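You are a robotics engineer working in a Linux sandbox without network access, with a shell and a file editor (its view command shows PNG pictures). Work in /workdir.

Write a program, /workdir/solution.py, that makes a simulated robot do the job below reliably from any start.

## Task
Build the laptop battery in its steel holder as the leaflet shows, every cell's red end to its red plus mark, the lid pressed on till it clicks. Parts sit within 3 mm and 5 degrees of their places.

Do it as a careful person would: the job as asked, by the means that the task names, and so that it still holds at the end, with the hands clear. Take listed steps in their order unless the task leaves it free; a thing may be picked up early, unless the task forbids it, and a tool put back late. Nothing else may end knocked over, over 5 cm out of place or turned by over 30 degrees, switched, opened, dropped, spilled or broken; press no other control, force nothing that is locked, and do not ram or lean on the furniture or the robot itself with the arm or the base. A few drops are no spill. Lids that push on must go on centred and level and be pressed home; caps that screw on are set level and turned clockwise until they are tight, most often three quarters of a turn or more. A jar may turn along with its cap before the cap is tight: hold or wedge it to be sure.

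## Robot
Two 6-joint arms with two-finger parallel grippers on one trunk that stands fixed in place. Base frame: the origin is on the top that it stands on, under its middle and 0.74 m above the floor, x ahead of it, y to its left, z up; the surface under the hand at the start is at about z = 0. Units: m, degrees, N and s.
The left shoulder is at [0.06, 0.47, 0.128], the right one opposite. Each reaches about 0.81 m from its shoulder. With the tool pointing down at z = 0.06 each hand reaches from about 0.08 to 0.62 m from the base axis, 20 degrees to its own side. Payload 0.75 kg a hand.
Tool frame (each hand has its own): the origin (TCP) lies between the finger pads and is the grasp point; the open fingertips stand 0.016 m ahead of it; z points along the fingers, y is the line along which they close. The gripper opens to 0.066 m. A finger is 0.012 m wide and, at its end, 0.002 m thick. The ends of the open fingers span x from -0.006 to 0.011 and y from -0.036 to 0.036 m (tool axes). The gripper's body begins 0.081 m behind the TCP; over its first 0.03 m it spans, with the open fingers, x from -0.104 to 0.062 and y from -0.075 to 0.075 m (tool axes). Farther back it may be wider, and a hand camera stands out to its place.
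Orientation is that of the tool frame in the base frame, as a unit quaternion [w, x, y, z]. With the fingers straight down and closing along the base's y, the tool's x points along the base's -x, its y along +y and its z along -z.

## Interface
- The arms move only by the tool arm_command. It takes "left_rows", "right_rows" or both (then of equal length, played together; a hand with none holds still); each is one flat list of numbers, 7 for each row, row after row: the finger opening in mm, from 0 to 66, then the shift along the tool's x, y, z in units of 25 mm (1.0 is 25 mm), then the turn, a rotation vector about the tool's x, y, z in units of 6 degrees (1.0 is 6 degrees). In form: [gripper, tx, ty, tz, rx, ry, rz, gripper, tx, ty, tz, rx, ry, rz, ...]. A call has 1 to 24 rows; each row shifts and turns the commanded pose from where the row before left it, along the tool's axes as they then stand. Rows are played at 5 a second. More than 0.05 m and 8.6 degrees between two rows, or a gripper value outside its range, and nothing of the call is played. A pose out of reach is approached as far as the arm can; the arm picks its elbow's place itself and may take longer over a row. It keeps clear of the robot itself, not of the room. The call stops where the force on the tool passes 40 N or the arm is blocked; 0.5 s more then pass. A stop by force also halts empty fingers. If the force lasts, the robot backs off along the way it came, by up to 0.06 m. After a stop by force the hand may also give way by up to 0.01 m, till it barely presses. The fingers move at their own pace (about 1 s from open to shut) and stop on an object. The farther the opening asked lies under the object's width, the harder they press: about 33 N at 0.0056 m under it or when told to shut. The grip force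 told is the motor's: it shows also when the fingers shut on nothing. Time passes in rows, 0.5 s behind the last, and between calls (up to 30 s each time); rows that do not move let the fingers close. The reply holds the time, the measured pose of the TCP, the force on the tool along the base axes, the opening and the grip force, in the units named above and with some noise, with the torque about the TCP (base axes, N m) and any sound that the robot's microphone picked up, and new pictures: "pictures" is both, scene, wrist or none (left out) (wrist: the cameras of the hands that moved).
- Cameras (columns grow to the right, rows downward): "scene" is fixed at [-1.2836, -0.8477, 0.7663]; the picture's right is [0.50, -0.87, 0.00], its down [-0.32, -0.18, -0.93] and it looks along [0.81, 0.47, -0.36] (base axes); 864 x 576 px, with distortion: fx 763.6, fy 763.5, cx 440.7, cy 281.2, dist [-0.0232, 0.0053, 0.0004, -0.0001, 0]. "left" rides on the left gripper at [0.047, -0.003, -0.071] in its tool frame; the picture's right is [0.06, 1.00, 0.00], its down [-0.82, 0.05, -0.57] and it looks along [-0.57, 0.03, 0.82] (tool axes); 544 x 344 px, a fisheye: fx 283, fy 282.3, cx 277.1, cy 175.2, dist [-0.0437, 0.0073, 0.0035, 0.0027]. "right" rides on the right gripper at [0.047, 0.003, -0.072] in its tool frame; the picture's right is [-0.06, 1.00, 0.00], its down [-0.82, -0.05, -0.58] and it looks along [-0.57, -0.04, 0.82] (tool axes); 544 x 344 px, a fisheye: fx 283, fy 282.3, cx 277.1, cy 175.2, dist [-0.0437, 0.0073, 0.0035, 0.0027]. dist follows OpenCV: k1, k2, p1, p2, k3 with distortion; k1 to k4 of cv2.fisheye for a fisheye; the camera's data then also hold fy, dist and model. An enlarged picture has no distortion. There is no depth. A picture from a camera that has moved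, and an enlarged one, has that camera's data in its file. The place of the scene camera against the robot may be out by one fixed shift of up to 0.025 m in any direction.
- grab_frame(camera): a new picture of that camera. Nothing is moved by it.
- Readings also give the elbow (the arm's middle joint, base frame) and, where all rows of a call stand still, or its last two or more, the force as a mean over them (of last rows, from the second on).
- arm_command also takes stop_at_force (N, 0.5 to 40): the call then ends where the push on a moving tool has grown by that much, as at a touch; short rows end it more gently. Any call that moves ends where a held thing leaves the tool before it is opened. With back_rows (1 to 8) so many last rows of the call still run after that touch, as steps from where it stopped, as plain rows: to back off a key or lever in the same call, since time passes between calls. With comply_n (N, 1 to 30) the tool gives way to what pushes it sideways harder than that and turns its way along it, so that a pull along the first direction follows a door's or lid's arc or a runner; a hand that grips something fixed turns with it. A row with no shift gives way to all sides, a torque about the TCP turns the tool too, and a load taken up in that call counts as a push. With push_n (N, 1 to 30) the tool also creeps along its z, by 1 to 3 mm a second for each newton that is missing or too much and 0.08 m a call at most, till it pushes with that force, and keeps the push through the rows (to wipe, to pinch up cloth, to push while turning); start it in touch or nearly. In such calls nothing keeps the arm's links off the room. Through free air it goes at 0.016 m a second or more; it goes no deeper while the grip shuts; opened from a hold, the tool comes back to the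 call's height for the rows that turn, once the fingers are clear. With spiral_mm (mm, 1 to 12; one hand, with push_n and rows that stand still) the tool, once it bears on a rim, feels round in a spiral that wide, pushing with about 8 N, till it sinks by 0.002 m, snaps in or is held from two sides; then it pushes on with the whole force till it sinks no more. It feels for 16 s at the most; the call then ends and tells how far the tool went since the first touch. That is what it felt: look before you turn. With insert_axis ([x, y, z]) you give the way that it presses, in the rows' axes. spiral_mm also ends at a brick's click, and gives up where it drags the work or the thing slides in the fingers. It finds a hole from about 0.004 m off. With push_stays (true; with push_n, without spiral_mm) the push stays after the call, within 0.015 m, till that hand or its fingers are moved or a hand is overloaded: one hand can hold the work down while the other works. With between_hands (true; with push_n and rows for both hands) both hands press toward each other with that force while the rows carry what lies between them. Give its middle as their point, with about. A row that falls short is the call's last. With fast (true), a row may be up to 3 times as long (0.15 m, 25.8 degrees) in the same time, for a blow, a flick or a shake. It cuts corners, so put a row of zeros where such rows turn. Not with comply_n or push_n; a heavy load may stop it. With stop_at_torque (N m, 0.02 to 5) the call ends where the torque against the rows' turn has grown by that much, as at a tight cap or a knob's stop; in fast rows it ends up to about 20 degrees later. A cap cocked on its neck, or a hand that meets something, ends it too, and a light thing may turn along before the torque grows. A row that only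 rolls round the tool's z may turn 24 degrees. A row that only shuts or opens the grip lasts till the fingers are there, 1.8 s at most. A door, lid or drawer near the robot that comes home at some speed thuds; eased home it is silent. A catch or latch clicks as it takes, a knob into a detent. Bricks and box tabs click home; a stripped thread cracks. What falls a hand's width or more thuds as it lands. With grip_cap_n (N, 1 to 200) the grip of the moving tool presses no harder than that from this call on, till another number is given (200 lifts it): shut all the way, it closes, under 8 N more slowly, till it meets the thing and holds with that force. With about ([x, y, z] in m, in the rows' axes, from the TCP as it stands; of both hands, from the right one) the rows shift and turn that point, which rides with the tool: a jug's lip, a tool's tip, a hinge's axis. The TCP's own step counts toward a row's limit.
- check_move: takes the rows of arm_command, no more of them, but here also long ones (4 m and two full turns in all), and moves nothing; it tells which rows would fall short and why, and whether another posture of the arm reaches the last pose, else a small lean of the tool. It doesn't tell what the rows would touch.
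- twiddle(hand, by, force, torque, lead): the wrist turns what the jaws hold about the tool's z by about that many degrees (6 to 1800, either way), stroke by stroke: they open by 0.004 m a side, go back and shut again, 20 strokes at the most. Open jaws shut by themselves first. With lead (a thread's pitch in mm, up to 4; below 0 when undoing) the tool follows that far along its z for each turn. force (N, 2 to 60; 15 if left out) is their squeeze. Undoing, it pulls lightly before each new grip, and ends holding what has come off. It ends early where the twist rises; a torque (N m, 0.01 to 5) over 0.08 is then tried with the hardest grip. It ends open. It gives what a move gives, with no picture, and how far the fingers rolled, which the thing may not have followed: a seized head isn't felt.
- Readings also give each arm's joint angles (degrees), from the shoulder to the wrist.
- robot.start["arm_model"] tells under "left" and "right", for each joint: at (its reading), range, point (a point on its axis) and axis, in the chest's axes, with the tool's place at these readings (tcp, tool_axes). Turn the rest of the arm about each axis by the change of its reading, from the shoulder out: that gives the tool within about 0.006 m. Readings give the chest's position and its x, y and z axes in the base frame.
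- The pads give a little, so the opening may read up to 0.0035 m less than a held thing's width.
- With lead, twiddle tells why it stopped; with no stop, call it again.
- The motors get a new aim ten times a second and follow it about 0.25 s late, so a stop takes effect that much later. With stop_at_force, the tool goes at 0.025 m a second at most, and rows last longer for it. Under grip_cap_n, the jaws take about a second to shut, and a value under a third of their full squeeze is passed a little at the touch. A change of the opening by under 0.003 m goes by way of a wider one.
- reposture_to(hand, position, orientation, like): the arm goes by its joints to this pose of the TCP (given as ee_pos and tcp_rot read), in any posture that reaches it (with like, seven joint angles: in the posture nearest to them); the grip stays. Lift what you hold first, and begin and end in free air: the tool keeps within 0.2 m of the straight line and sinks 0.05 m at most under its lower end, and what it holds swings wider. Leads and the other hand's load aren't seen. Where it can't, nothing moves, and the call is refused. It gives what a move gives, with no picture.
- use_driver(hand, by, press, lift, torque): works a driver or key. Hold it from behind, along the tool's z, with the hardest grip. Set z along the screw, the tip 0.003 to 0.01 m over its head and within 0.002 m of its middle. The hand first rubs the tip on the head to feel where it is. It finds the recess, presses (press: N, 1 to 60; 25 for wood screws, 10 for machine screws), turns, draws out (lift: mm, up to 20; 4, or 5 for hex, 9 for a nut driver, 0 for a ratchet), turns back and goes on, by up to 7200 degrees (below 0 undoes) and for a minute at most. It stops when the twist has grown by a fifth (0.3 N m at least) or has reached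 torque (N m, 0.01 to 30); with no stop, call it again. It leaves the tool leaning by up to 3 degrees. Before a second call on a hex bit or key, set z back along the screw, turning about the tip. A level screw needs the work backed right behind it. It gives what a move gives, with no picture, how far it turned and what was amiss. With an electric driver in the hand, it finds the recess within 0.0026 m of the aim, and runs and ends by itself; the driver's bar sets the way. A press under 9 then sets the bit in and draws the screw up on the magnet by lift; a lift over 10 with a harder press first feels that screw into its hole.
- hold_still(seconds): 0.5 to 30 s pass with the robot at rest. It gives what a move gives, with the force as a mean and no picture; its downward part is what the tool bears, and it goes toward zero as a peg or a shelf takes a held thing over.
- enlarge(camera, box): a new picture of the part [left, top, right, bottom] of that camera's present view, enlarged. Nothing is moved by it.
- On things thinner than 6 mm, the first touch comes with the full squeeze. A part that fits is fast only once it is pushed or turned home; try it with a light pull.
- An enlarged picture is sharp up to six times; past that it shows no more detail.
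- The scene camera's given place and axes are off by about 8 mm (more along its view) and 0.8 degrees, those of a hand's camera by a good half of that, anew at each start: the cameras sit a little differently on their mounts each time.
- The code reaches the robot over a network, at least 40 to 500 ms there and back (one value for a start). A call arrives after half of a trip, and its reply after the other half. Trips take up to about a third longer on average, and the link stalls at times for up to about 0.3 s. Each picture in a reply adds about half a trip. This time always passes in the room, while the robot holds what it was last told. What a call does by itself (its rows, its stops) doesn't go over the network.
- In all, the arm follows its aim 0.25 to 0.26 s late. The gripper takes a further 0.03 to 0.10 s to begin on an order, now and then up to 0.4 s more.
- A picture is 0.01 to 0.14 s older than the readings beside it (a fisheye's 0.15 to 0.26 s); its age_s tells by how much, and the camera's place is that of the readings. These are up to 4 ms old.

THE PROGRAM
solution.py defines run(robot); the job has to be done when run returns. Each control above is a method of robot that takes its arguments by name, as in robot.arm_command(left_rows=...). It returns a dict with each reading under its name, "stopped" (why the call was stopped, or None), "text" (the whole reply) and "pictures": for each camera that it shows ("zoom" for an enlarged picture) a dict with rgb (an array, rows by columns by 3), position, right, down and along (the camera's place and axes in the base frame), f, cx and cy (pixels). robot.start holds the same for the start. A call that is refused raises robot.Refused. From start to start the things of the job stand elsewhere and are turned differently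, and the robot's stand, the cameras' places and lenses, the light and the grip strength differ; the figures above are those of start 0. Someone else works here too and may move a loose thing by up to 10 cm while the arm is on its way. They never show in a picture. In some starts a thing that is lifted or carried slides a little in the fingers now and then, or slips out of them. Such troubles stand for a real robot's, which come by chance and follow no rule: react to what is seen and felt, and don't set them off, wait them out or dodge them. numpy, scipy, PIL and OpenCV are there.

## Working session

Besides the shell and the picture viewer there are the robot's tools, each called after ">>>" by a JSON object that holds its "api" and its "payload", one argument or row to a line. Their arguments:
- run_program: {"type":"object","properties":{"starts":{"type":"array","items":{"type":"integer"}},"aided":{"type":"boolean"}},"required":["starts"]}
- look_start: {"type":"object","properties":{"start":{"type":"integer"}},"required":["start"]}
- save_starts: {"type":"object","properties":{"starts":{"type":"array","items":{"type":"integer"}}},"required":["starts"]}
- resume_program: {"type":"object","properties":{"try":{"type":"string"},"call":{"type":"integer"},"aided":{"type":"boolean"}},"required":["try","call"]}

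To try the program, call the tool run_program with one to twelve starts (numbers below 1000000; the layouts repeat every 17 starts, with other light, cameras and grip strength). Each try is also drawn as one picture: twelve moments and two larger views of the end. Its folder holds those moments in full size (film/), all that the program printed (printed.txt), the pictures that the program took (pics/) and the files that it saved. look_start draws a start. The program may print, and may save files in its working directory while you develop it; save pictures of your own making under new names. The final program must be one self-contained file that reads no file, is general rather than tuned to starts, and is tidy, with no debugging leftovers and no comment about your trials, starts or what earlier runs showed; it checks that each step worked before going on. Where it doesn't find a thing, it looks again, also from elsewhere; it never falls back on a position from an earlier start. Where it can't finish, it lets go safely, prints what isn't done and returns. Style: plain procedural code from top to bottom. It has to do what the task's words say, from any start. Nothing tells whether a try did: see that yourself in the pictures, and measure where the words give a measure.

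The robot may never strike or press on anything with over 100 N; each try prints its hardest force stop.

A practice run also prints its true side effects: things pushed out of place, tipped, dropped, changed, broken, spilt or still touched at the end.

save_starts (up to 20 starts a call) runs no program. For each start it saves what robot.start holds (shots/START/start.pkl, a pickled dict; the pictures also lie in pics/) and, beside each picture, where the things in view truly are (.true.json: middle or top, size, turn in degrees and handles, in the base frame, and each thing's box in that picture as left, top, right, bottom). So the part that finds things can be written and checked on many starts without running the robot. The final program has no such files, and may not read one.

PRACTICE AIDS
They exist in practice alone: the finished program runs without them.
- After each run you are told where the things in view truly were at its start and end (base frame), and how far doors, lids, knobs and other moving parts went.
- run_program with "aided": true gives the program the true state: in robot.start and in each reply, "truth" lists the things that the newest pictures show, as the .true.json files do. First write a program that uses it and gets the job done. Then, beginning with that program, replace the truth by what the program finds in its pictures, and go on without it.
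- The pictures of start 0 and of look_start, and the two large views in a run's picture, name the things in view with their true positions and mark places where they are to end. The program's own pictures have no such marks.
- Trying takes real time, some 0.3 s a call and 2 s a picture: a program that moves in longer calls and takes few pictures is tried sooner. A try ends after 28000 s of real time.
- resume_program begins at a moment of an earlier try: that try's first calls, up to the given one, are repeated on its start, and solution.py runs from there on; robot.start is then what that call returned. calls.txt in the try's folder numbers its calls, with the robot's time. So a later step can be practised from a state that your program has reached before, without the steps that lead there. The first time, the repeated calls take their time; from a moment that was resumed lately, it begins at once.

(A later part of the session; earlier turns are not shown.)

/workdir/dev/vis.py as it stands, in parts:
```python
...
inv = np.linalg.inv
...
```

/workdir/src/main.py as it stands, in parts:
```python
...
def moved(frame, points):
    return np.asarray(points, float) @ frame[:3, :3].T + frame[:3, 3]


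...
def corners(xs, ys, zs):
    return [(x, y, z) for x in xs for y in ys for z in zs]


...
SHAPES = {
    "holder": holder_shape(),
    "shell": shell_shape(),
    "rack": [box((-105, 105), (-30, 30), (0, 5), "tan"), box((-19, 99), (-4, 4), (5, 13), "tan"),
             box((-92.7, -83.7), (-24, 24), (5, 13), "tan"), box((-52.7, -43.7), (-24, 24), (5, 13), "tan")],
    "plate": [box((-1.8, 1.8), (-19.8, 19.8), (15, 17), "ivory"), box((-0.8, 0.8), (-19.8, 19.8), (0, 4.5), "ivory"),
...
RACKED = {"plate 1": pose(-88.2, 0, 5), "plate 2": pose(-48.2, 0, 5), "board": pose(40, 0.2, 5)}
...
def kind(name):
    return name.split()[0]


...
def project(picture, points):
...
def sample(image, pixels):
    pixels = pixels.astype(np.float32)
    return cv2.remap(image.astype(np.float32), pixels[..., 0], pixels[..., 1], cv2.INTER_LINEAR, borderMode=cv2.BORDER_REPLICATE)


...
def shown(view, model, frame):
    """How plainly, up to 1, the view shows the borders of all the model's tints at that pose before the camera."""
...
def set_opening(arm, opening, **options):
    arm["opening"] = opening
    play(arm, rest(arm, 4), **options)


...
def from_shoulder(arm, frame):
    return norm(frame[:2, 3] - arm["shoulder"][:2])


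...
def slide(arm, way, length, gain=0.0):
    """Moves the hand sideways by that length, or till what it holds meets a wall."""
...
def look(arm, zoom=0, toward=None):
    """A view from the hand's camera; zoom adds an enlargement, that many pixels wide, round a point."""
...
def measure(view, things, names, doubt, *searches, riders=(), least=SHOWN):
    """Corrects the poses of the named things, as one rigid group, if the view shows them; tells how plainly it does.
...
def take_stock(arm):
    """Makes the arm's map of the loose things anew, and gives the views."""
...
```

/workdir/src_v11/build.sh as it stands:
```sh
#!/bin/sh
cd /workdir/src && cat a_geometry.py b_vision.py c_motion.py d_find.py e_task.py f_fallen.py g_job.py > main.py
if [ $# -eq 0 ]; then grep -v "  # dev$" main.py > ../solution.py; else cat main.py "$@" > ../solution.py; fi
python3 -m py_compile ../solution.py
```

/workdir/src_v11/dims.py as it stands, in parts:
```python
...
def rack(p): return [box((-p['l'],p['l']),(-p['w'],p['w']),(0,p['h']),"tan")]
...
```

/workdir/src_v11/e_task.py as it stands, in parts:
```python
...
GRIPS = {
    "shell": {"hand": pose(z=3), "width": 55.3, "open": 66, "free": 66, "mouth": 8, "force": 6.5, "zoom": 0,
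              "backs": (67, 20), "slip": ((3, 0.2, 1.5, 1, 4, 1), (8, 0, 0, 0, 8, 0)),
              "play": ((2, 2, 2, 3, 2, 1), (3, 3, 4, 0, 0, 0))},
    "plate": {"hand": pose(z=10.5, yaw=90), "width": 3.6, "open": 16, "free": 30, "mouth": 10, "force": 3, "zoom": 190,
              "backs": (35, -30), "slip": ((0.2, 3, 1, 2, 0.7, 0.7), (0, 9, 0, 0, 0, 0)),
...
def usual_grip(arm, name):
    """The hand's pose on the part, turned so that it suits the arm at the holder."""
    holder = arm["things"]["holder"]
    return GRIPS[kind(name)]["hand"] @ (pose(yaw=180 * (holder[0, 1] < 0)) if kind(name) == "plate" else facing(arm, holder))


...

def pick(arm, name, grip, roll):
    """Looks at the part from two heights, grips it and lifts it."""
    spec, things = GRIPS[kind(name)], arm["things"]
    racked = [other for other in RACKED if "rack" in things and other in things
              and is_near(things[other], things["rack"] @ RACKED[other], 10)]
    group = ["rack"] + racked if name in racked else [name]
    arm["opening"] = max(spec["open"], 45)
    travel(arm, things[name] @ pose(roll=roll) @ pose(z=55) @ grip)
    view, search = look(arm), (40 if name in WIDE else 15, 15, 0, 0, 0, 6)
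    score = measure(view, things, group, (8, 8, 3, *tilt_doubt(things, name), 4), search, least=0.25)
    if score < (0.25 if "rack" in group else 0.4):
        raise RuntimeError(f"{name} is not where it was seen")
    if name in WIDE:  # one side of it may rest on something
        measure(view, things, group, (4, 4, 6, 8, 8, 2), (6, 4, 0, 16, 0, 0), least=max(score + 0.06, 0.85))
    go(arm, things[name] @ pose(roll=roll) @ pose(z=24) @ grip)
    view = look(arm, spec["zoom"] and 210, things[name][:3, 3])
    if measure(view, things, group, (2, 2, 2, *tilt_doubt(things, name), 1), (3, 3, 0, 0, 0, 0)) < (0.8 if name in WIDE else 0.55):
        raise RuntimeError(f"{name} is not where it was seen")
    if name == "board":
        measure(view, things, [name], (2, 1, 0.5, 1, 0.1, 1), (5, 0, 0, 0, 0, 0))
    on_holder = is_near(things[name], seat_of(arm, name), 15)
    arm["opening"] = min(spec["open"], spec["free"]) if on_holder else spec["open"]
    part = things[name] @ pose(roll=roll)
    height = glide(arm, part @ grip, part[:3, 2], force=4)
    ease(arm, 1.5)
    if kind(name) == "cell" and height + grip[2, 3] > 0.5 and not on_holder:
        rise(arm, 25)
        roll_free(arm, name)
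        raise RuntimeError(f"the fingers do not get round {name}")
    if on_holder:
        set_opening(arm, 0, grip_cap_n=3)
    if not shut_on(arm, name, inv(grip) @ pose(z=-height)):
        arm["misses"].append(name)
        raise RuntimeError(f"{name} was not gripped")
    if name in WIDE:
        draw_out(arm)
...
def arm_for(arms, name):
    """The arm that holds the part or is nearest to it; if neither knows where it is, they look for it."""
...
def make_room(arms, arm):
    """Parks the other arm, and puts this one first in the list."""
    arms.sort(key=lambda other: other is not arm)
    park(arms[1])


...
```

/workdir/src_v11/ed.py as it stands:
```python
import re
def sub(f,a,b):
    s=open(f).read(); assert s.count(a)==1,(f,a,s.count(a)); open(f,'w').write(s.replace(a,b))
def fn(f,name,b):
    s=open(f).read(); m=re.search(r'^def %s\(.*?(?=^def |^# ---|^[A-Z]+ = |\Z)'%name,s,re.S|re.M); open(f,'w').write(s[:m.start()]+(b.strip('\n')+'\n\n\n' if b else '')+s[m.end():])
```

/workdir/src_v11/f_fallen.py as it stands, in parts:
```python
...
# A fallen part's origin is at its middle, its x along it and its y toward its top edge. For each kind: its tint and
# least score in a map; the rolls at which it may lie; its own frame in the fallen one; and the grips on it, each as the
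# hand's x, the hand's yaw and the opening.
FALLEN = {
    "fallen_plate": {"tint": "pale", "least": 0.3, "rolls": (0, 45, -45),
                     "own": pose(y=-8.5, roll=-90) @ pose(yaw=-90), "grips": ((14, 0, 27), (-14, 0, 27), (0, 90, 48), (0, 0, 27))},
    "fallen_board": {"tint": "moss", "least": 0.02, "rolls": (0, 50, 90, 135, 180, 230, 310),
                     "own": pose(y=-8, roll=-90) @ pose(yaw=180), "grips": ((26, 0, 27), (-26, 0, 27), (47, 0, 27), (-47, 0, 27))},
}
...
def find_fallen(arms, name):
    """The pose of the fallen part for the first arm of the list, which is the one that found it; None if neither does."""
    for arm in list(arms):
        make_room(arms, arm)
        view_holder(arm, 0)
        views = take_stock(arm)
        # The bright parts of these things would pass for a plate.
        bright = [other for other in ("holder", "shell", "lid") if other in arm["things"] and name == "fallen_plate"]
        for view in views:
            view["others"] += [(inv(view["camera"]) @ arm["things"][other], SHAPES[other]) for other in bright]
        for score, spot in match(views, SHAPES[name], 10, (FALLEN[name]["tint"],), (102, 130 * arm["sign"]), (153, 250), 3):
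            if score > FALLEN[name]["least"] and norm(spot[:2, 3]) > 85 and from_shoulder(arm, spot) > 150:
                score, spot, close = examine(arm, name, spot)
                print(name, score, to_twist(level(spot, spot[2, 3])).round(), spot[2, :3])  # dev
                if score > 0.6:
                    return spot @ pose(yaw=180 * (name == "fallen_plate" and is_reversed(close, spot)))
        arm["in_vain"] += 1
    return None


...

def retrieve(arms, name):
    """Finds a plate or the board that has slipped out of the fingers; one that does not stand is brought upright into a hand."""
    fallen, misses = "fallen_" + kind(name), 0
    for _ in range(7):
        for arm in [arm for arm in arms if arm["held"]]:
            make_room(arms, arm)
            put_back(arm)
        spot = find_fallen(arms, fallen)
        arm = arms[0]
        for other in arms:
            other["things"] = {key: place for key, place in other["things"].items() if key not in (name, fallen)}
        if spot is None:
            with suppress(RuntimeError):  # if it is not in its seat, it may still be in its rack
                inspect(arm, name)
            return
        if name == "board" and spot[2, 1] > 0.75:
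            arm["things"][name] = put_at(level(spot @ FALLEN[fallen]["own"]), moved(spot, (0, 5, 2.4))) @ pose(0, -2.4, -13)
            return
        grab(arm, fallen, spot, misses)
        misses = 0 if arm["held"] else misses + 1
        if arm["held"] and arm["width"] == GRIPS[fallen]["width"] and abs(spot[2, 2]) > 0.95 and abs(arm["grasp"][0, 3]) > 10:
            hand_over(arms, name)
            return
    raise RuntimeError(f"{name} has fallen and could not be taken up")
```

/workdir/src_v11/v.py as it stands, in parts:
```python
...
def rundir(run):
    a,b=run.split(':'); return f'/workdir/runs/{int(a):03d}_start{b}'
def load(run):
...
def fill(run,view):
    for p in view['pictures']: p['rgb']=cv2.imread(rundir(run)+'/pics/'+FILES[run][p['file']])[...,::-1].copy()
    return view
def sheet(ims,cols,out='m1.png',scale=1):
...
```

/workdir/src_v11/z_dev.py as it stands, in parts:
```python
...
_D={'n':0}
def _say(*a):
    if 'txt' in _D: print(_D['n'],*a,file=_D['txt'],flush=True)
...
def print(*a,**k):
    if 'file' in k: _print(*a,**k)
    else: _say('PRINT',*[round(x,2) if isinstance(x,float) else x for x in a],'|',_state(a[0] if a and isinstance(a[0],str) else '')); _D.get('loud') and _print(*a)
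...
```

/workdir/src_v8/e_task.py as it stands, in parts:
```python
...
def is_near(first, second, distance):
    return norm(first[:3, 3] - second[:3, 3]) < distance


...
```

```bash
cd /workdir/src; python3 - <<'E'
from ed import *
sub('e_task.py','''def pick(arm, name, grip, roll):
    """Looks at the part from two heights, grips it and lifts it."""
''','''def locate(arm, name, grip, roll):
    """Corrects the part's pose from two heights over it, and gives the lower view."""
''')
sub('e_task.py','''(2, 1, 0.5, 1, 0.1, 1), (5, 0, 0, 0, 0, 0))
''','''(2, 1, 0.5, 1, 0.1, 1), (5, 0, 0, 0, 0, 0))
    return view


def pick(arm, name, grip, roll):
    """Looks at the part, grips it and lifts it."""
    spec, things = GRIPS[kind(name)], arm["things"]
    locate(arm, name, grip, roll)
''')
sub('f_fallen.py','''# least score in a map; the rolls at which it may lie; its own frame in the fallen one; and the grips on it, each as the
# hand's x, the hand's yaw and the opening.''','''# least score in a map; the things that would pass for it; the rolls at which it may lie; its own frame in the fallen one;
# and the grips on it, each as the hand's x, the hand's yaw and the opening.''')
sub('f_fallen.py','''"least": 0.3, "rolls"''','''"least": 0.3, "alike": ("holder", "shell", "lid"), "rolls"''')
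sub('f_fallen.py','''"least": 0.02, "rolls"''','''"least": 0.02, "alike": ("cell",), "rolls"''')
sub('f_fallen.py','''        views = take_stock(arm)
        # The bright parts of these things would pass for a plate.
        bright = [other for other in ("holder", "shell", "lid") if other in arm["things"] and name == "fallen_plate"]
        for view in views:
            view["others"] += [(inv(view["camera"]) @ arm["things"][other], SHAPES[other]) for other in bright]
''','''        views, things = take_stock(arm), arm["things"]
        alike = [other for other in things if kind(other) in FALLEN[name]["alike"]]
        for view in views:
            view["others"] += [(inv(view["camera"]) @ things[other], SHAPES[kind(other)]) for other in alike]
''')
sub('f_fallen.py','''            if score > FALLEN[name]["least"] and norm(spot[:2, 3]) > 85 and from_shoulder(arm, spot) > 150:
''','''            by_cell = any(is_near(spot, things[other], 60) for other in things if kind(other) == "cell")
            if score > FALLEN[name]["least"] and norm(spot[:2, 3]) > 85 and from_shoulder(arm, spot) > 150 and not by_cell:
''')
sub('f_fallen.py','''def retrieve(arms, name):
    """Finds a plate or the board that has slipped out of the fingers; one that does not stand is brought upright into a hand."""
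    fallen, misses = "fallen_" + kind(name), 0
''','''def is_racked(arms, name):
    """Whether a close look shows that the part has stayed in its rack."""
    with suppress(RuntimeError):
        arm = arm_for(arms, name)
        view = locate(arm, name, usual_grip(arm, name), 0)
        return measure(view, dict(arm["things"]), [name], (1, 1, 0.5, 1, 1, 1)) > 0.6
    return False


def retrieve(arms, name):
    """Finds a plate or the board that has slipped out of the fingers; one that does not stand is brought upright into a hand."""
    if not any(arm["held"] or name in arm["misses"] for arm in arms) and is_racked(arms, name):
        return
    fallen, misses = "fallen_" + kind(name), 0
''')
E
cat > e21.py <<'E'
_D['max']=1100
_job_run=_run
def _run(robot):
    global rise, build_in, is_racked
    rng=np.random.default_rng(int(1e7*robot.start['left_ee_pos'][0])+int(robot.start['pictures']['left']['rgb'].sum()))
    todo={'board',rng.choice(['plate 1','plate 2'])}; oldr=rise; oldb=build_in; oldi=is_racked
    def is_racked(arms,name):
        out=oldi(arms,name); _say('PRINT is_racked',name,out,[((1000*np.array(x['centre'])).round().tolist(),x['yaw'],x['tilt']) for x in _D.get('truth',[]) if name[:5] in x['name']]); return out
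    def rise(arm,height):
        if arm['held'] in todo:
            h=rng.choice([0,4,8,14]); _say('PRINT induced slip',arm['held'],h); todo.remove(arm['held'])
            if h: slide(arm,np.array([0,0,1.0]),h-2,0.55)
            set_opening(arm,arm['width']+8); arm['held']=None
            raise RuntimeError('induced')
        oldr(arm,height)
    def build_in(arms,name):
        if name=='cell 1':
            for n in RACKED:
                a=[a for a in arms if 'rack' in a['things']]
                if a:
                    a=max(a,key=lambda a:a['things']['rack'][1,3]*a['sign']); make_room(arms,a); t=a['things']; t[n]=t['rack']@RACKED[n]; a['opening']=45
                    try: v=locate(a,n,usual_grip(a,n),0)
                    except RuntimeError: v=look(a,210,t[n][:3,3]); _say('PRINT locate failed')
                    _say('PRINT empty',n,measure(v,dict(t),[n],(1,1,0.5,1,1,1))); del t[n]
            raise SystemExit
        return oldb(arms,name)
    try: _job_run(robot)
    except SystemExit: pass
E
./build.sh z_dev.py e21.py
```

```text
(no output)
```

>>> {"api": "run_program", "payload": {
  "starts": [132,133,134,135,136,137,138,139],
  "aided": true
}}

```text
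start 132: the program ran to its end; ended at 634 s after 446 calls; force stops 0; side effects: none; picture: runs/054_start132/film.png
truly, at the start (base frame, m): steel battery holder middle [0.149, 0.019, 0.009], turned -102.0 degrees; lower battery shell middle [-0.009, -0.232, 0.006], turned -80.0 degrees; contact plate middle [0.192, -0.215, 0.014], turned -86.0 degrees; contact plate middle [0.195, -0.255, 0.014], turned -86.0 degrees; protection board middle [0.204, -0.343, 0.013], turned -86.0 degrees; lithium cell middle [0.063, 0.334, 0.014], turned -6.0 degrees; lithium cell middle [0.058, 0.284, 0.014], turned 174.0 degrees; lithium cell middle [0.053, 0.234, 0.014], turned -6.0 degrees; lithium cell middle [0.163, 0.323, 0.014], turned -6.0 degrees; lithium cell middle [0.157, 0.273, 0.014], turned -6.0 degrees; lithium cell middle [0.152, 0.224, 0.014], turned 174.0 degrees; battery lid middle [0.091, -0.295, 0.007], turned -89.0 degrees; leaflet middle [0.415, -0.046, 0.133], turned -72.0 degrees; cell rack middle [0.108, 0.279, 0.004], turned -96.0 degrees; slotted parts rack middle [0.199, -0.303, 0.007], turned -86.0 degrees
truly, at the end (base frame, m): steel battery holder middle [0.149, 0.019, 0.009], turned -102.0 degrees; lower battery shell middle [0.148, 0.019, 0.018], turned -102.0 degrees; contact plate middle [0.151, 0.055, 0.023], turned -102.0 degrees; contact plate middle [0.136, -0.016, 0.023], turned -102.0 degrees; protection board middle [0.169, 0.013, 0.022], turned -102.0 degrees; lithium cell middle [0.063, 0.334, 0.014], turned -6.0 degrees; lithium cell middle [0.058, 0.284, 0.014], turned 174.0 degrees; lithium cell middle [0.053, 0.234, 0.014], turned -6.0 degrees; lithium cell middle [0.163, 0.323, 0.014], turned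 -6.0 degrees; lithium cell middle [0.157, 0.273, 0.014], turned -6.0 degrees; lithium cell middle [0.152, 0.224, 0.014], turned 174.0 degrees; battery lid middle [0.091, -0.295, 0.007], turned -89.0 degrees; slotted parts rack middle [0.193, -0.313, 0.007], turned -85.0 degrees; cell rack middle [0.108, 0.279, 0.004], turned -96.0 degrees; leaflet middle [0.415, -0.046, 0.133], turned -72.0 degrees

start 133: the program ran to its end; ended at 768 s after 483 calls; force stops 0; side effects: none; picture: runs/054_start133/film.png
truly, at the start (base frame, m): steel battery holder middle [0.15, -0.002, 0.009], turned -70.0 degrees; lower battery shell middle [0.005, -0.265, 0.006], turned -98.0 degrees; contact plate middle [0.187, -0.217, 0.014], turned -77.0 degrees; contact plate middle [0.196, -0.256, 0.014], turned -77.0 degrees; protection board middle [0.217, -0.342, 0.013], turned -77.0 degrees; lithium cell middle [0.012, 0.296, 0.014], turned 6.0 degrees; lithium cell middle [0.018, 0.246, 0.014], turned -174.0 degrees; lithium cell middle [0.023, 0.196, 0.014], turned 6.0 degrees; lithium cell middle [0.112, 0.306, 0.014], turned 6.0 degrees; lithium cell middle [0.117, 0.256, 0.014], turned 6.0 degrees; lithium cell middle [0.122, 0.207, 0.014], turned -174.0 degrees; battery lid middle [0.103, -0.281, 0.007], turned -93.0 degrees; leaflet middle [0.41, 0.028, 0.133], turned -91.0 degrees; cell rack middle [0.067, 0.251, 0.004], turned -84.0 degrees; slotted parts rack middle [0.206, -0.303, 0.007], turned -77.0 degrees
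truly, at the end (base frame, m): steel battery holder middle [0.15, -0.002, 0.009], turned -70.0 degrees; lower battery shell middle [0.149, -0.003, 0.018], turned -70.0 degrees; contact plate middle [0.131, 0.029, 0.023], turned -70.0 degrees; contact plate middle [0.156, -0.039, 0.023], turned -70.0 degrees; protection board middle [0.17, 0.004, 0.022], turned -70.0 degrees; lithium cell middle [0.012, 0.296, 0.014], turned 6.0 degrees; lithium cell middle [0.018, 0.246, 0.014], turned -174.0 degrees; lithium cell middle [0.023, 0.196, 0.014], turned 6.0 degrees; lithium cell middle [0.112, 0.306, 0.014], turned 6.0 degrees; lithium cell middle [0.117, 0.256, 0.014], turned 6.0 degrees; lithium cell middle [0.122, 0.207, 0.014], turned -174.0 degrees; battery lid middle [0.103, -0.281, 0.007], turned -93.0 degrees; slotted parts rack middle [0.203, -0.311, 0.007], turned -77.0 degrees; cell rack middle [0.067, 0.251, 0.004], turned -84.0 degrees; leaflet middle [0.41, 0.028, 0.133], turned -91.0 degrees

start 134: the program ran to its end; ended at 811 s after 477 calls; force stops 0; side effects: none; picture: runs/054_start134/film.png
truly, at the start (base frame, m): steel battery holder middle [0.157, 0.024, 0.009], turned -72.0 degrees; lower battery shell middle [-0.018, -0.26, 0.006], turned -87.0 degrees; contact plate middle [0.227, -0.19, 0.014], turned -94.0 degrees; contact plate middle [0.224, -0.23, 0.014], turned -94.0 degrees; protection board middle [0.221, -0.318, 0.013], turned -94.0 degrees; lithium cell middle [-0.011, 0.311, 0.014], turned 6.0 degrees; lithium cell middle [-0.006, 0.261, 0.014], turned -174.0 degrees; lithium cell middle [-0.001, 0.211, 0.014], turned 6.0 degrees; lithium cell middle [0.088, 0.32, 0.014], turned 6.0 degrees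; lithium cell middle [0.093, 0.271, 0.014], turned 6.0 degrees; lithium cell middle [0.098, 0.221, 0.014], turned -174.0 degrees; battery lid middle [0.094, -0.241, 0.007], turned -85.0 degrees; slotted parts rack middle [0.221, -0.278, 0.007], turned -94.0 degrees; leaflet middle [0.407, -0.066, 0.133], turned -83.0 degrees
truly, at the end (base frame, m): steel battery holder middle [0.157, 0.024, 0.009], turned -72.0 degrees; lower battery shell middle [0.157, 0.023, 0.018], turned -72.0 degrees; contact plate middle [0.141, 0.056, 0.023], turned -72.0 degrees; contact plate middle [0.163, -0.013, 0.023], turned -72.0 degrees; protection board middle [0.178, 0.029, 0.022], turned -72.0 degrees; lithium cell middle [-0.011, 0.311, 0.014], turned 6.0 degrees; lithium cell middle [-0.006, 0.261, 0.014], turned -174.0 degrees; lithium cell middle [-0.001, 0.211, 0.014], turned 6.0 degrees; lithium cell middle [0.088, 0.32, 0.014], turned 6.0 degrees; lithium cell middle [0.093, 0.271, 0.014], turned 6.0 degrees; lithium cell middle [0.098, 0.221, 0.014], turned -174.0 degrees; battery lid middle [0.094, -0.241, 0.007], turned -85.0 degrees; slotted parts rack middle [0.216, -0.285, 0.007], turned -93.0 degrees; cell rack middle [0.043, 0.266, 0.004], turned -84.0 degrees; leaflet middle [0.407, -0.066, 0.133], turned -83.0 degrees

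start 135: the program ran to its end; ended at 666 s after 407 calls; force stops 0; side effects: none; picture: runs/054_start135/film.png
truly, at the start (base frame, m): steel battery holder middle [0.158, 0.019, 0.009], turned -114.0 degrees; lower battery shell middle [-0.019, -0.267, 0.006], turned -84.0 degrees; contact plate middle [0.216, -0.218, 0.014], turned -93.0 degrees; contact plate middle [0.214, -0.258, 0.014], turned -93.0 degrees; protection board middle [0.211, -0.346, 0.013], turned -93.0 degrees; lithium cell middle [0.078, 0.326, 0.014], turned -13.0 degrees; lithium cell middle [0.067, 0.278, 0.014], turned 167.0 degrees; lithium cell middle [0.056, 0.229, 0.014], turned -13.0 degrees; lithium cell middle [0.176, 0.304, 0.014], turned -13.0 degrees; lithium cell middle [0.164, 0.255, 0.014], turned -13.0 degrees; lithium cell middle [0.153, 0.206, 0.014], turned 167.0 degrees; battery lid middle [0.101, -0.27, 0.007], turned -106.0 degrees; leaflet middle [0.44, -0.013, 0.133], turned -96.0 degrees; slotted parts rack middle [0.211, -0.306, 0.007], turned -93.0 degrees; cell rack middle [0.116, 0.266, 0.004], turned -103.0 degrees
truly, at the end (base frame, m): steel battery holder middle [0.158, 0.019, 0.009], turned -114.0 degrees; lower battery shell middle [0.158, 0.018, 0.018], turned -114.0 degrees; contact plate middle [0.167, 0.053, 0.023], turned -114.0 degrees; contact plate middle [0.139, -0.012, 0.023], turned -114.0 degrees; protection board middle [0.178, 0.009, 0.022], turned -114.0 degrees; lithium cell middle [0.078, 0.326, 0.014], turned -13.0 degrees; lithium cell middle [0.067, 0.278, 0.014], turned 167.0 degrees; lithium cell middle [0.056, 0.229, 0.014], turned -13.0 degrees; lithium cell middle [0.176, 0.304, 0.014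], turned -13.0 degrees; lithium cell middle [0.164, 0.255, 0.014], turned -13.0 degrees; lithium cell middle [0.153, 0.206, 0.014], turned 167.0 degrees; battery lid middle [0.101, -0.27, 0.007], turned -106.0 degrees; slotted parts rack middle [0.205, -0.314, 0.007], turned -93.0 degrees; cell rack middle [0.116, 0.266, 0.004], turned -103.0 degrees; leaflet middle [0.44, -0.013, 0.133], turned -96.0 degrees

start 136: the program ran to its end; ended at 1254 s after 717 calls; force stops 0; side effects: none; picture: runs/054_start136/film.png
truly, at the start (base frame, m): steel battery holder middle [0.151, 0.02, 0.009], turned -74.0 degrees; lower battery shell middle [-0.009, -0.273, 0.006], turned -90.0 degrees; contact plate middle [0.189, -0.157, 0.014], turned -95.0 degrees; contact plate middle [0.186, -0.197, 0.014], turned -95.0 degrees; protection board middle [0.181, -0.285, 0.013], turned -95.0 degrees; lithium cell middle [0.052, 0.328, 0.014], turned -8.0 degrees; lithium cell middle [0.045, 0.279, 0.014], turned 172.0 degrees; lithium cell middle [0.039, 0.229, 0.014], turned -8.0 degrees; lithium cell middle [0.151, 0.315, 0.014], turned -8.0 degrees; lithium cell middle [0.144, 0.265, 0.014], turned -8.0 degrees; lithium cell middle [0.138, 0.216, 0.014], turned 172.0 degrees; battery lid middle [0.076, -0.241, 0.007], turned -86.0 degrees; cell rack middle [0.095, 0.272, 0.004], turned -98.0 degrees; slotted parts rack middle [0.182, -0.245, 0.007], turned -95.0 degrees; leaflet middle [0.415, -0.091, 0.133], turned -102.0 degrees
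truly, at the end (base frame, m): steel battery holder middle [0.151, 0.02, 0.009], turned -74.0 degrees; lower battery shell middle [0.15, 0.021, 0.018], turned -74.0 degrees; contact plate middle [0.136, 0.054, 0.023], turned -74.0 degrees; contact plate middle [0.156, -0.015, 0.023], turned -73.0 degrees; protection board middle [0.171, 0.026, 0.022], turned -74.0 degrees; lithium cell middle [0.052, 0.328, 0.014], turned -8.0 degrees; lithium cell middle [0.045, 0.279, 0.014], turned 172.0 degrees; lithium cell middle [0.039, 0.229, 0.014], turned -8.0 degrees; lithium cell middle [0.151, 0.315, 0.014], turned -8.0 degrees; lithium cell middle [0.144, 0.265, 0.014], turned -8.0 degrees; lithium cell middle [0.138, 0.216, 0.014], turned 172.0 degrees; battery lid middle [0.076, -0.241, 0.007], turned -86.0 degrees; slotted parts rack middle [0.18, -0.245, 0.007], turned -94.0 degrees; cell rack middle [0.095, 0.272, 0.004], turned -98.0 degrees; leaflet middle [0.415, -0.091, 0.133], turned -102.0 degrees

start 137: the program ran to its end; ended at 645 s after 429 calls; force stops 0; side effects: none; picture: runs/054_start137/film.png
truly, at the start (base frame, m): steel battery holder middle [0.178, -0.045, 0.009], turned 78.0 degrees; lower battery shell middle [0.251, 0.23, 0.006], turned 87.0 degrees; contact plate middle [0.004, 0.109, 0.014], turned 98.0 degrees; contact plate middle [-0.002, 0.149, 0.014], turned 98.0 degrees; protection board middle [-0.017, 0.235, 0.013], turned 98.0 degrees; lithium cell middle [0.199, -0.37, 0.014], turned 164.0 degrees; lithium cell middle [0.212, -0.322, 0.014], turned -16.0 degrees; lithium cell middle [0.226, -0.274, 0.014], turned 164.0 degrees; lithium cell middle [0.103, -0.343, 0.014], turned 164.0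 degrees; lithium cell middle [0.116, -0.295, 0.014], turned 164.0 degrees; lithium cell middle [0.13, -0.247, 0.014], turned -16.0 degrees; battery lid middle [0.165, 0.234, 0.007], turned 90.0 degrees; cell rack middle [0.164, -0.309, 0.004], turned 74.0 degrees
truly, at the end (base frame, m): steel battery holder middle [0.178, -0.045, 0.009], turned 78.0 degrees; lower battery shell middle [0.178, -0.045, 0.018], turned 78.0 degrees; contact plate middle [0.175, -0.081, 0.023], turned 78.0 degrees; contact plate middle [0.19, -0.011, 0.023], turned 78.0 degrees; protection board middle [0.157, -0.04, 0.022], turned 78.0 degrees; lithium cell middle [0.199, -0.37, 0.014], turned 164.0 degrees; lithium cell middle [0.212, -0.322, 0.014], turned -16.0 degrees; lithium cell middle [0.226, -0.274, 0.014], turned 164.0 degrees; lithium cell middle [0.103, -0.343, 0.014], turned 164.0 degrees; lithium cell middle [0.116, -0.295, 0.014], turned 164.0 degrees; lithium cell middle [0.13, -0.247, 0.014], turned -16.0 degrees; battery lid middle [0.165, 0.234, 0.007], turned 90.0 degrees; slotted parts rack middle [-0.01, 0.205, 0.007], turned 98.0 degrees; cell rack middle [0.164, -0.309, 0.004], turned 74.0 degrees; leaflet middle [-0.183, -0.052, 0.133], turned 86.0 degrees

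start 138: the program ran to its end; ended at 671 s after 444 calls; force stops 0; side effects: none; picture: runs/054_start138/film.png
truly, at the start (base frame, m): steel battery holder middle [0.138, 0.007, 0.009], turned -99.0 degrees; lower battery shell middle [-0.004, -0.28, 0.006], turned -93.0 degrees; contact plate middle [0.185, -0.191, 0.014], turned -88.0 degrees; contact plate middle [0.187, -0.231, 0.014], turned -88.0 degrees; protection board middle [0.193, -0.319, 0.013], turned -88.0 degrees; lithium cell middle [0.091, 0.339, 0.014], turned -6.0 degrees; lithium cell middle [0.085, 0.289, 0.014], turned 174.0 degrees; lithium cell middle [0.08, 0.239, 0.014], turned -6.0 degrees; lithium cell middle [0.19, 0.328, 0.014], turned -6.0 degrees; lithium cell middle [0.185, 0.278, 0.014], turned -6.0 degrees; lithium cell middle [0.179, 0.228, 0.014], turned 174.0 degrees; battery lid middle [0.084, -0.275, 0.007], turned -89.0 degrees; slotted parts rack middle [0.189, -0.279, 0.007], turned -88.0 degrees; cell rack middle [0.135, 0.284, 0.004], turned -96.0 degrees; leaflet middle [0.355, -0.067, 0.133], turned -87.0 degrees
truly, at the end (base frame, m): steel battery holder middle [0.138, 0.007, 0.009], turned -99.0 degrees; lower battery shell middle [0.137, 0.007, 0.018], turned -99.0 degrees; contact plate middle [0.138, 0.042, 0.022], turned -99.0 degrees; contact plate middle [0.126, -0.028, 0.023], turned -99.0 degrees; protection board middle [0.159, 0.003, 0.022], turned -99.0 degrees; lithium cell middle [0.091, 0.339, 0.014], turned -6.0 degrees; lithium cell middle [0.085, 0.289, 0.014], turned 174.0 degrees; lithium cell middle [0.08, 0.239, 0.014], turned -6.0 degrees; lithium cell middle [0.19, 0.328, 0.014], turned -6.0 degrees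; lithium cell middle [0.185, 0.278, 0.014], turned -6.0 degrees; lithium cell middle [0.179, 0.228, 0.014], turned 174.0 degrees; battery lid middle [0.084, -0.275, 0.007], turned -89.0 degrees; slotted parts rack middle [0.185, -0.287, 0.007], turned -87.0 degrees; cell rack middle [0.135, 0.284, 0.004], turned -96.0 degrees; leaflet middle [0.355, -0.067, 0.133], turned -87.0 degrees

start 139: the program ran to its end; ended at 750 s after 455 calls; force stops 0; side effects: none; picture: runs/054_start139/film.png
truly, at the start (base frame, m): steel battery holder middle [0.142, 0.008, 0.009], turned -76.0 degrees; lower battery shell middle [-0.023, -0.226, 0.006], turned -91.0 degrees; contact plate middle [0.217, -0.163, 0.014], turned -91.0 degrees; contact plate middle [0.217, -0.203, 0.014], turned -91.0 degrees; protection board middle [0.218, -0.291, 0.013], turned -91.0 degrees; lithium cell middle [0.085, 0.324, 0.014], turned -7.0 degrees; lithium cell middle [0.079, 0.274, 0.014], turned 173.0 degrees; lithium cell middle [0.074, 0.224, 0.014], turned -7.0 degrees; lithium cell middle [0.185, 0.312, 0.014], turned -7.0 degrees; lithium cell middle [0.179, 0.262, 0.014], turned -7.0 degrees; lithium cell middle [0.173, 0.213, 0.014], turned 173.0 degrees; battery lid middle [0.106, -0.284, 0.007], turned -96.0 degrees; leaflet middle [0.387, -0.05, 0.133], turned -85.0 degrees; slotted parts rack middle [0.216, -0.251, 0.007], turned -91.0 degrees; cell rack middle [0.129, 0.268, 0.004], turned -97.0 degrees
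truly, at the end (base frame, m): steel battery holder middle [0.142, 0.008, 0.009], turned -76.0 degrees; lower battery shell middle [0.142, 0.008, 0.018], turned -76.0 degrees; contact plate middle [0.128, 0.041, 0.023], turned -76.0 degrees; contact plate middle [0.145, -0.029, 0.023], turned -76.0 degrees; protection board middle [0.163, 0.013, 0.022], turned -76.0 degrees; lithium cell middle [0.085, 0.324, 0.014], turned -7.0 degrees; lithium cell middle [0.079, 0.274, 0.014], turned 173.0 degrees; lithium cell middle [0.074, 0.224, 0.014], turned -7.0 degrees; lithium cell middle [0.185, 0.312, 0.014], turned -7.0 degrees; lithium cell middle [0.179, 0.262, 0.014], turned -7.0 degrees; lithium cell middle [0.173, 0.213, 0.014], turned 173.0 degrees; battery lid middle [0.106, -0.284, 0.007], turned -96.0 degrees; slotted parts rack middle [0.21, -0.262, 0.007], turned -92.0 degrees; cell rack middle [0.129, 0.268, 0.004], turned -97.0 degrees; leaflet middle [0.387, -0.05, 0.133], turned -85.0 degrees
```

```bash
cd /workdir/src; cp clean_A.py ../solution.py; for d in ../runs/054_*; do echo == $d; grep -B1 "is_racked" $d/dev.txt | grep -v "^--" | cut -c1-150 > /tmp/a; grep "induced slip\|empty\|locate failed\|Trouble\|Stopped\|Traceback\|hand_over" $d/dev.txt | grep -v "Trouble: induced" | cut -c1-60 >> /tmp/a; sort -n -s /tmp/a; done
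```

```text
== ../runs/054_start132
130 PRINT induced slip plate 1 14
165 measure plate 1 1 0.70 [ 0.1  0.1  0.  -0.1  0.   0.1] 0.0s
165 PRINT is_racked plate 1 True [([192.0, -216.0, 14.0], -86.0, 0), ([195.0, -256.0, 14.0], -86.0, 0)]
338 PRINT induced slip board 4
362 measure board 1 0.74 [0.  0.  0.1 0.  0.1 0. ] 0.1s
362 PRINT is_racked board True [([201.0, -351.0, 13.0], -85.0, 2)]
434 PRINT locate failed
434 PRINT empty plate 1 0.3003784576994357
441 PRINT locate failed
441 PRINT empty plate 2 0.3154291088294352
446 PRINT locate failed
446 PRINT empty board 0.04630772891300251
== ../runs/054_start133
133 PRINT induced slip plate 1 4
159 measure plate 1 1 0.78 [ 0.1  0.4  0.1 -0.1  0.2  0.4] 0.1s
159 PRINT is_racked plate 1 True [([187.0, -220.0, 14.0], -77.0, 0), ([196.0, -259.0, 14.0], -77.0, 0)]
357 PRINT induced slip board 0
375 measure board 1 0.94 [ 0.1 -0.   0.2 -0.   0.1 -0. ] 0.1s
375 PRINT is_racked board True [([217.0, -348.0, 13.0], -77.0, 2)]
471 PRINT locate failed
471 PRINT empty plate 1 0.5691449624802365
478 PRINT locate failed
478 PRINT empty plate 2 0.45914886200297206
483 PRINT locate failed
483 PRINT empty board 0.030000004097867496
== ../runs/054_start134
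133 PRINT induced slip plate 1 14
168 measure plate 1 1 0.82 [ 0.   0.2  0.1 -0.1  0.2 -0.1] 0.0s
168 PRINT is_racked plate 1 True [([227.0, -191.0, 14.0], -93.0, 0), ([223.0, -231.0, 14.0], -93.0, 0)]
341 PRINT induced slip board 0
359 measure board 1 0.82 [ 0.1  0.   0.2  0.   0.1 -0. ] 0.1s
359 PRINT is_racked board True [([219.0, -324.0, 13.0], -93.0, 2)]
466 PRINT locate failed
466 PRINT empty plate 1 0.4700661171568683
473 PRINT locate failed
473 PRINT empty plate 2 0.4317422077012387
477 PRINT locate failed
477 PRINT empty board 0.02999999999999998
== ../runs/054_start135
189 PRINT induced slip plate 2 4
213 measure plate 2 1 0.82 [-0.  -0.6 -0.1  0.   0.1 -0.1] 0.1s
213 PRINT is_racked plate 2 True [([167.0, 54.0, 23.0], -114.0, 0), ([212.0, -263.0, 14.0], -93.0, 0)]
296 PRINT induced slip board 4
319 measure board 1 0.71 [ 0.   0.   0.1 -0.   0.1 -0. ] 0.1s
319 PRINT is_racked board True [([207.0, -355.0, 13.0], -93.0, 1)]
395 PRINT locate failed
395 PRINT empty plate 1 0.4162269030688527
402 PRINT locate failed
402 PRINT empty plate 2 0.45874983889776544
407 PRINT locate failed
407 PRINT empty board 0.030000003501246694
== ../runs/054_start136
192 PRINT induced slip plate 2 14
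227 measure plate 2 1 0.54 [ 0.  -0.8 -0.1  0.1 -0.1  0. ] 0.1s
227 PRINT is_racked plate 2 False [([137.0, 54.0, 23.0], -74.0, 0), ([187.0, -190.0, 10.0], 86.0, 114)]
404 PRINT hand_over
504 PRINT induced slip board 4
529 measure board 1 0.95 [0.  0.  0.3 0.  0.1 0. ] 0.1s
529 PRINT is_racked board True [([180.0, -283.0, 14.0], -94.0, 0)]
555 PRINT Trouble: stopped in row 11 (right hand): the held 
579 measure cell 1 0.43 [ 4.5  2.  -0.1 -0.   0.8 -0.3] 0.0s
579 PRINT is_racked board False [([155.0, -231.0, 9.0], -101.0, 90)]
636 PRINT hand_over
== ../runs/054_start137
132 PRINT induced slip plate 1 0
152 measure plate 1 1 0.71 [ 0.2  0.4 -0.  -0.   0.3 -0.2] 0.0s
152 PRINT is_racked plate 1 True [([3.0, 110.0, 14.0], 98.0, 0), ([-2.0, 150.0, 14.0], 98.0, 0)]
317 PRINT induced slip board 8
347 measure board 1 0.98 [ 0.   0.1  0.1  0.2  0.1 -0. ] 0.1s
347 PRINT is_racked board True [([-18.0, 242.0, 13.0], 98.0, 2)]
419 PRINT locate failed
419 PRINT empty plate 1 0.3016873182940425
424 PRINT empty plate 2 0.4382260376383073
429 PRINT locate failed
429 PRINT empty board 0.1300514562520188
== ../runs/054_start138
190 PRINT induced slip plate 2 14
225 measure plate 2 1 0.82 [ 0.   0.2  0.  -0.1  0.1 -0.3] 0.2s
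225 PRINT is_racked plate 2 True [([138.0, 44.0, 23.0], -99.0, 0), ([187.0, -235.0, 14.0], -87.0, 0)]
338 PRINT induced slip board 8
367 measure board 1 0.83 [-0.   0.   0.2 -0.   0.2 -0. ] 0.1s
367 PRINT is_racked board True [([192.0, -326.0, 13.0], -87.0, 2)]
435 PRINT empty plate 1 0.5790092203966078
440 PRINT empty plate 2 0.6149772675922536
444 PRINT locate failed
444 PRINT empty board 0.04545955673466298
== ../runs/054_start139
232 PRINT induced slip plate 2 4
257 measure plate 2 1 0.90 [ 0.1 -0.6 -0.1  0.1  0.2 -0. ] 0.1s
257 PRINT is_racked plate 2 True [([127.0, 41.0, 23.0], -76.0, 0), ([214.0, -210.0, 14.0], -91.0, 0)]
342 PRINT induced slip board 14
376 measure board 1 0.86 [ 0.  -0.   0.2 -0.1  0.1 -0. ] 0.1s
376 PRINT is_racked board True [([213.0, -301.0, 13.0], -91.0, 2)]
446 PRINT empty plate 1 0.663690143220402
451 PRINT empty plate 2 0.774186516425934
455 PRINT locate failed
455 PRINT empty board 0.030000004723368476
```

```bash
cd /workdir/src; cat > rk.py <<'E'
from v import *
import re
ims=[]
for s in range(132,140):
    run=f'54:{s}'; L=load(run); txt=open(rundir(run)+'/dev.txt').read()
    for n,tag,name in re.findall(r'(\d+) PRINT (is_racked|empty) (plate \d)',txt):
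        k=[k for t,k,r in L if t=='measure' and k['n']==int(n) and k['names']==[name]][-1]
        v=fill(run,k['view']); T=k['after']; lens=inv(v['camera'])
        v2=dict(v,others=v['others']+[(lens@T[m],SHAPES[kind(m)]) for m in T if m!=name])
        a=shown(v2,[(np.eye(4),SHAPES['plate'])],lens@T[name])
        b=shown(v2,[(inv(FALLEN['fallen_plate']['own']),SHAPES['fallen_plate'])],lens@T[name])
        c=shown(v2,[(np.eye(4),[dict(SHAPES['plate'][0],tint='white')])],lens@T[name])
        print(s,tag,name,'%.2f %.2f %.2f'%(a,b,c))
        if s in(136,139,133): ims.append(cv2.resize(bright(v['pictures'][-1]['rgb'],f'{s} {tag} {name}'),(380,380)))
sheet(ims,3)
E
python3 rk.py
```

```text
132 is_racked plate 1 0.70 0.99 0.83
132 empty plate 1 0.26 0.74 0.61
132 empty plate 2 0.31 0.73 0.72
133 is_racked plate 1 0.78 0.99 0.91
133 empty plate 1 0.57 0.82 0.77
133 empty plate 2 0.46 0.80 0.76
134 is_racked plate 1 0.82 0.97 0.93
134 empty plate 1 0.47 0.83 0.73
134 empty plate 2 0.43 0.82 0.72
135 is_racked plate 2 0.82 0.98 0.97
135 empty plate 1 0.42 0.82 0.75
135 empty plate 2 0.46 0.92 0.82
136 is_racked plate 2 0.54 0.81 0.78
137 is_racked plate 1 0.71 0.96 0.89
137 empty plate 1 0.29 0.68 0.63
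137 empty plate 2 0.44 0.78 0.74
138 is_racked plate 2 0.82 0.99 0.94
138 empty plate 1 0.58 0.83 0.79
138 empty plate 2 0.61 0.86 0.80
139 is_racked plate 2 0.90 0.92 0.96
139 empty plate 1 0.66 0.80 0.74
139 empty plate 2 0.77 0.94 0.85
```

View /workdir/pics/m1.png

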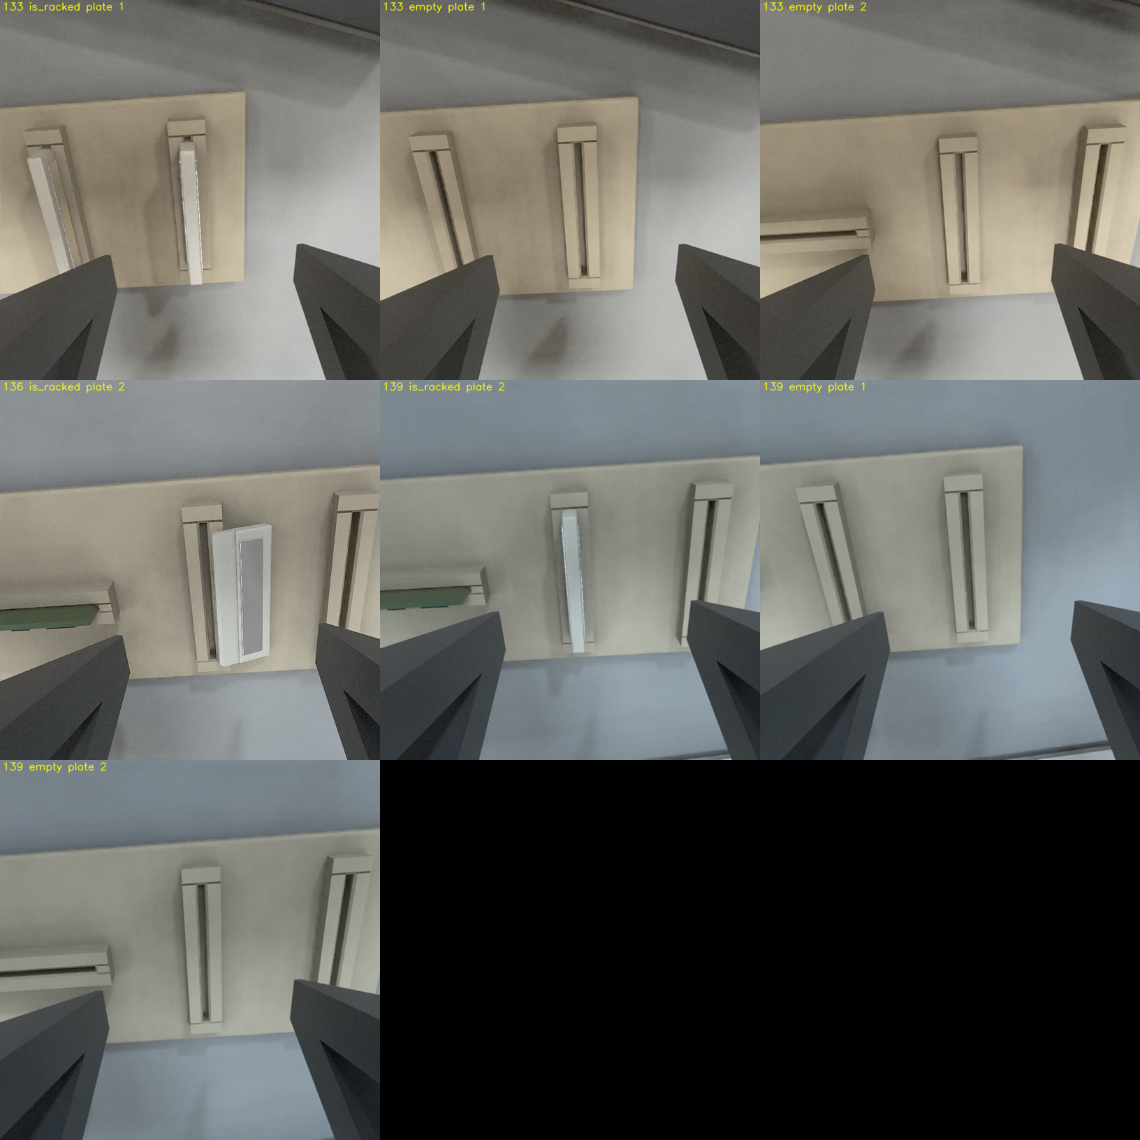

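```bash
cd /workdir/src; cat > rk.py <<'E'
from v import *
import re
def prof(v,P):
    p=v['pictures'][-1]; xs=np.arange(-4,4.1,0.5)
    px=project(p,moved(inv(v['camera'])@P,corners(xs,range(-10,11),(16.5,))))
    b=np.median(sample(p['rgb'],px.reshape(len(xs),-1,2))[...,2],1)
    px=project(p,moved(inv(v['camera'])@P,corners((-11,11),range(-10,11),(0,))))
    g=np.median(sample(p['rgb'],px.reshape(2,-1,2))[...,2],1)
    return b,g
for s in range(132,140):
    run=f'54:{s}'; L=load(run); txt=open(rundir(run)+'/dev.txt').read()
    for n,tag,name in re.findall(r'(\d+) PRINT (is_racked|empty) (plate \d)',txt):
        k=[k for t,k,r in L if t=='measure' and k['n']==int(n) and k['names']==[name]][-1]
        v=fill(run,k['view']); b,g=prof(v,k['things'][name])
        print(s,tag,name,'min %.2f mid %.2f  own %.2f'%(b.min()/g.max(),np.median(b[6:11])/g.max(),b.min()/np.median(b)))
for s in range(96,108):
    run=f'49:{s}'; L=load(run); out=[]
    ks=[k for t,k,r in L if t=='measure' and k['names'][0]=='rack' and len(k['view']['pictures'])==2 and 'plate 2' in k['names']]
    for k in ks[:2]:
        name=k['names'][1]; b,g=prof(fill(run,k['view']),k['after'][name]); out.append('min %.2f mid %.2f own %.2f'%(b.min()/g.max(),np.median(b[6:11])/g.max(),b.min()/np.median(b)))
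    print(s,out)
E
python3 rk.py
```

```text
132 is_racked plate 1 min 0.43 mid 1.29  own 0.38
132 empty plate 1 min 0.36 mid 0.93  own 0.43
132 empty plate 2 min 0.34 mid 1.15  own 0.39
133 is_racked plate 1 min 0.38 mid 1.43  own 0.31
133 empty plate 1 min 0.24 mid 1.04  own 0.33
133 empty plate 2 min 0.28 mid 1.08  own 0.35
134 is_racked plate 1 min 0.66 mid 1.40  own 0.57
134 empty plate 1 min 0.34 mid 1.01  own 0.43
134 empty plate 2 min 0.36 mid 1.10  own 0.40
135 is_racked plate 2 min 0.61 mid 1.52  own 0.52
135 empty plate 1 min 0.34 mid 1.20  own 0.40
135 empty plate 2 min 0.28 mid 1.14  own 0.33
136 is_racked plate 2 min 0.32 mid 0.97  own 0.45
137 is_racked plate 1 min 0.58 mid 1.50  own 0.49
137 empty plate 1 min 0.33 mid 0.95  own 0.45
137 empty plate 2 min 0.32 mid 1.10  own 0.45
138 is_racked plate 2 min 0.37 mid 1.42  own 0.33
138 empty plate 1 min 0.32 mid 1.02  own 0.51
138 empty plate 2 min 0.28 mid 1.12  own 0.37
139 is_racked plate 2 min 0.52 mid 1.49  own 0.39
139 empty plate 1 min 0.31 mid 1.15  own 0.40
139 empty plate 2 min 0.32 mid 1.24  own 0.38
96 ['min 0.62 mid 1.27 own 0.56', 'min 0.62 mid 1.55 own 0.48']
97 ['min 0.53 mid 1.56 own 0.41', 'min 0.55 mid 1.54 own 0.44']
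98 ['min 0.50 mid 1.32 own 0.43', 'min 0.43 mid 1.51 own 0.36']
99 ['min 0.56 mid 1.46 own 0.48', 'min 0.47 mid 1.52 own 0.39']
100 ['min 0.65 mid 1.46 own 0.56', 'min 0.64 mid 1.47 own 0.49']
101 ['min 0.67 mid 1.40 own 0.52', 'min 0.64 mid 1.42 own 0.53']
102 ['min 0.38 mid 1.34 own 0.36', 'min 0.39 mid 1.47 own 0.33']
103 ['min 0.59 mid 1.57 own 0.46', 'min 0.55 mid 1.49 own 0.50']
104 ['min 0.57 mid 1.38 own 0.48', 'min 0.59 mid 1.44 own 0.44']
105 ['min 0.52 mid 1.33 own 0.44', 'min 0.48 mid 1.32 own 0.40']
106 ['min 0.33 mid 1.47 own 0.35', 'min 0.32 mid 1.51 own 0.33']
107 ['min 0.53 mid 1.49 own 0.42', 'min 0.54 mid 1.53 own 0.43']
```

```bash
cd /workdir/src; cat > rk.py <<'E'
from v import *
import re
def ratio(v,P):
    p=v['pictures'][-1]
    pts=[(x,y,z) for x,z in ((0,16.5),(-11,0),(11,0)) for y in range(-10,11)]
    c=np.median(sample(p['rgb'],project(p,moved(inv(v['camera'])@P,pts)).reshape(3,-1,2)),1)
    r=c[:,2]/c[:,0]
    return r[0]/r[1:].min()
for s in range(132,140):
    run=f'54:{s}'; L=load(run); txt=open(rundir(run)+'/dev.txt').read(); out=[]
    for n,tag,name in re.findall(r'(\d+) PRINT (is_racked|empty) (plate \d)',txt):
        k=[k for t,k,r in L if t=='measure' and k['n']==int(n) and k['names']==[name]][-1]
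        out.append('%s %.2f'%(tag,ratio(fill(run,k['view']),k['things'][name])))
    print(s,out)
for s in range(96,108):
    run=f'49:{s}'; L=load(run); out=[]
    ks=[k for t,k,r in L if t=='measure' and k['names'][0]=='rack' and len(k['view']['pictures'])==2 and 'plate 2' in k['names']]
    for k in ks[:2]:
        out.append('%.2f'%ratio(fill(run,k['view']),k['after'][k['names'][1]]))
    print(s,out)
E
python3 rk.py
```

```text
132 ['is_racked 1.25', 'empty 1.05', 'empty 1.02']
133 ['is_racked 1.27', 'empty 1.05', 'empty 1.03']
134 ['is_racked 1.18', 'empty 1.02', 'empty 1.03']
135 ['is_racked 1.21', 'empty 1.01', 'empty 1.02']
136 ['is_racked 0.99']
137 ['is_racked 1.25', 'empty 1.01', 'empty 1.02']
138 ['is_racked 1.26', 'empty 1.03', 'empty 1.02']
139 ['is_racked 1.20', 'empty 1.01', 'empty 1.01']
96 ['1.22', '1.23']
97 ['1.23', '1.23']
98 ['1.23', '1.25']
99 ['1.24', '1.23']
100 ['1.21', '1.20']
101 ['1.17', '1.22']
102 ['1.18', '1.23']
103 ['1.21', '1.22']
104 ['1.23', '1.20']
105 ['1.20', '1.21']
106 ['1.30', '1.27']
107 ['1.22', '1.22']
```

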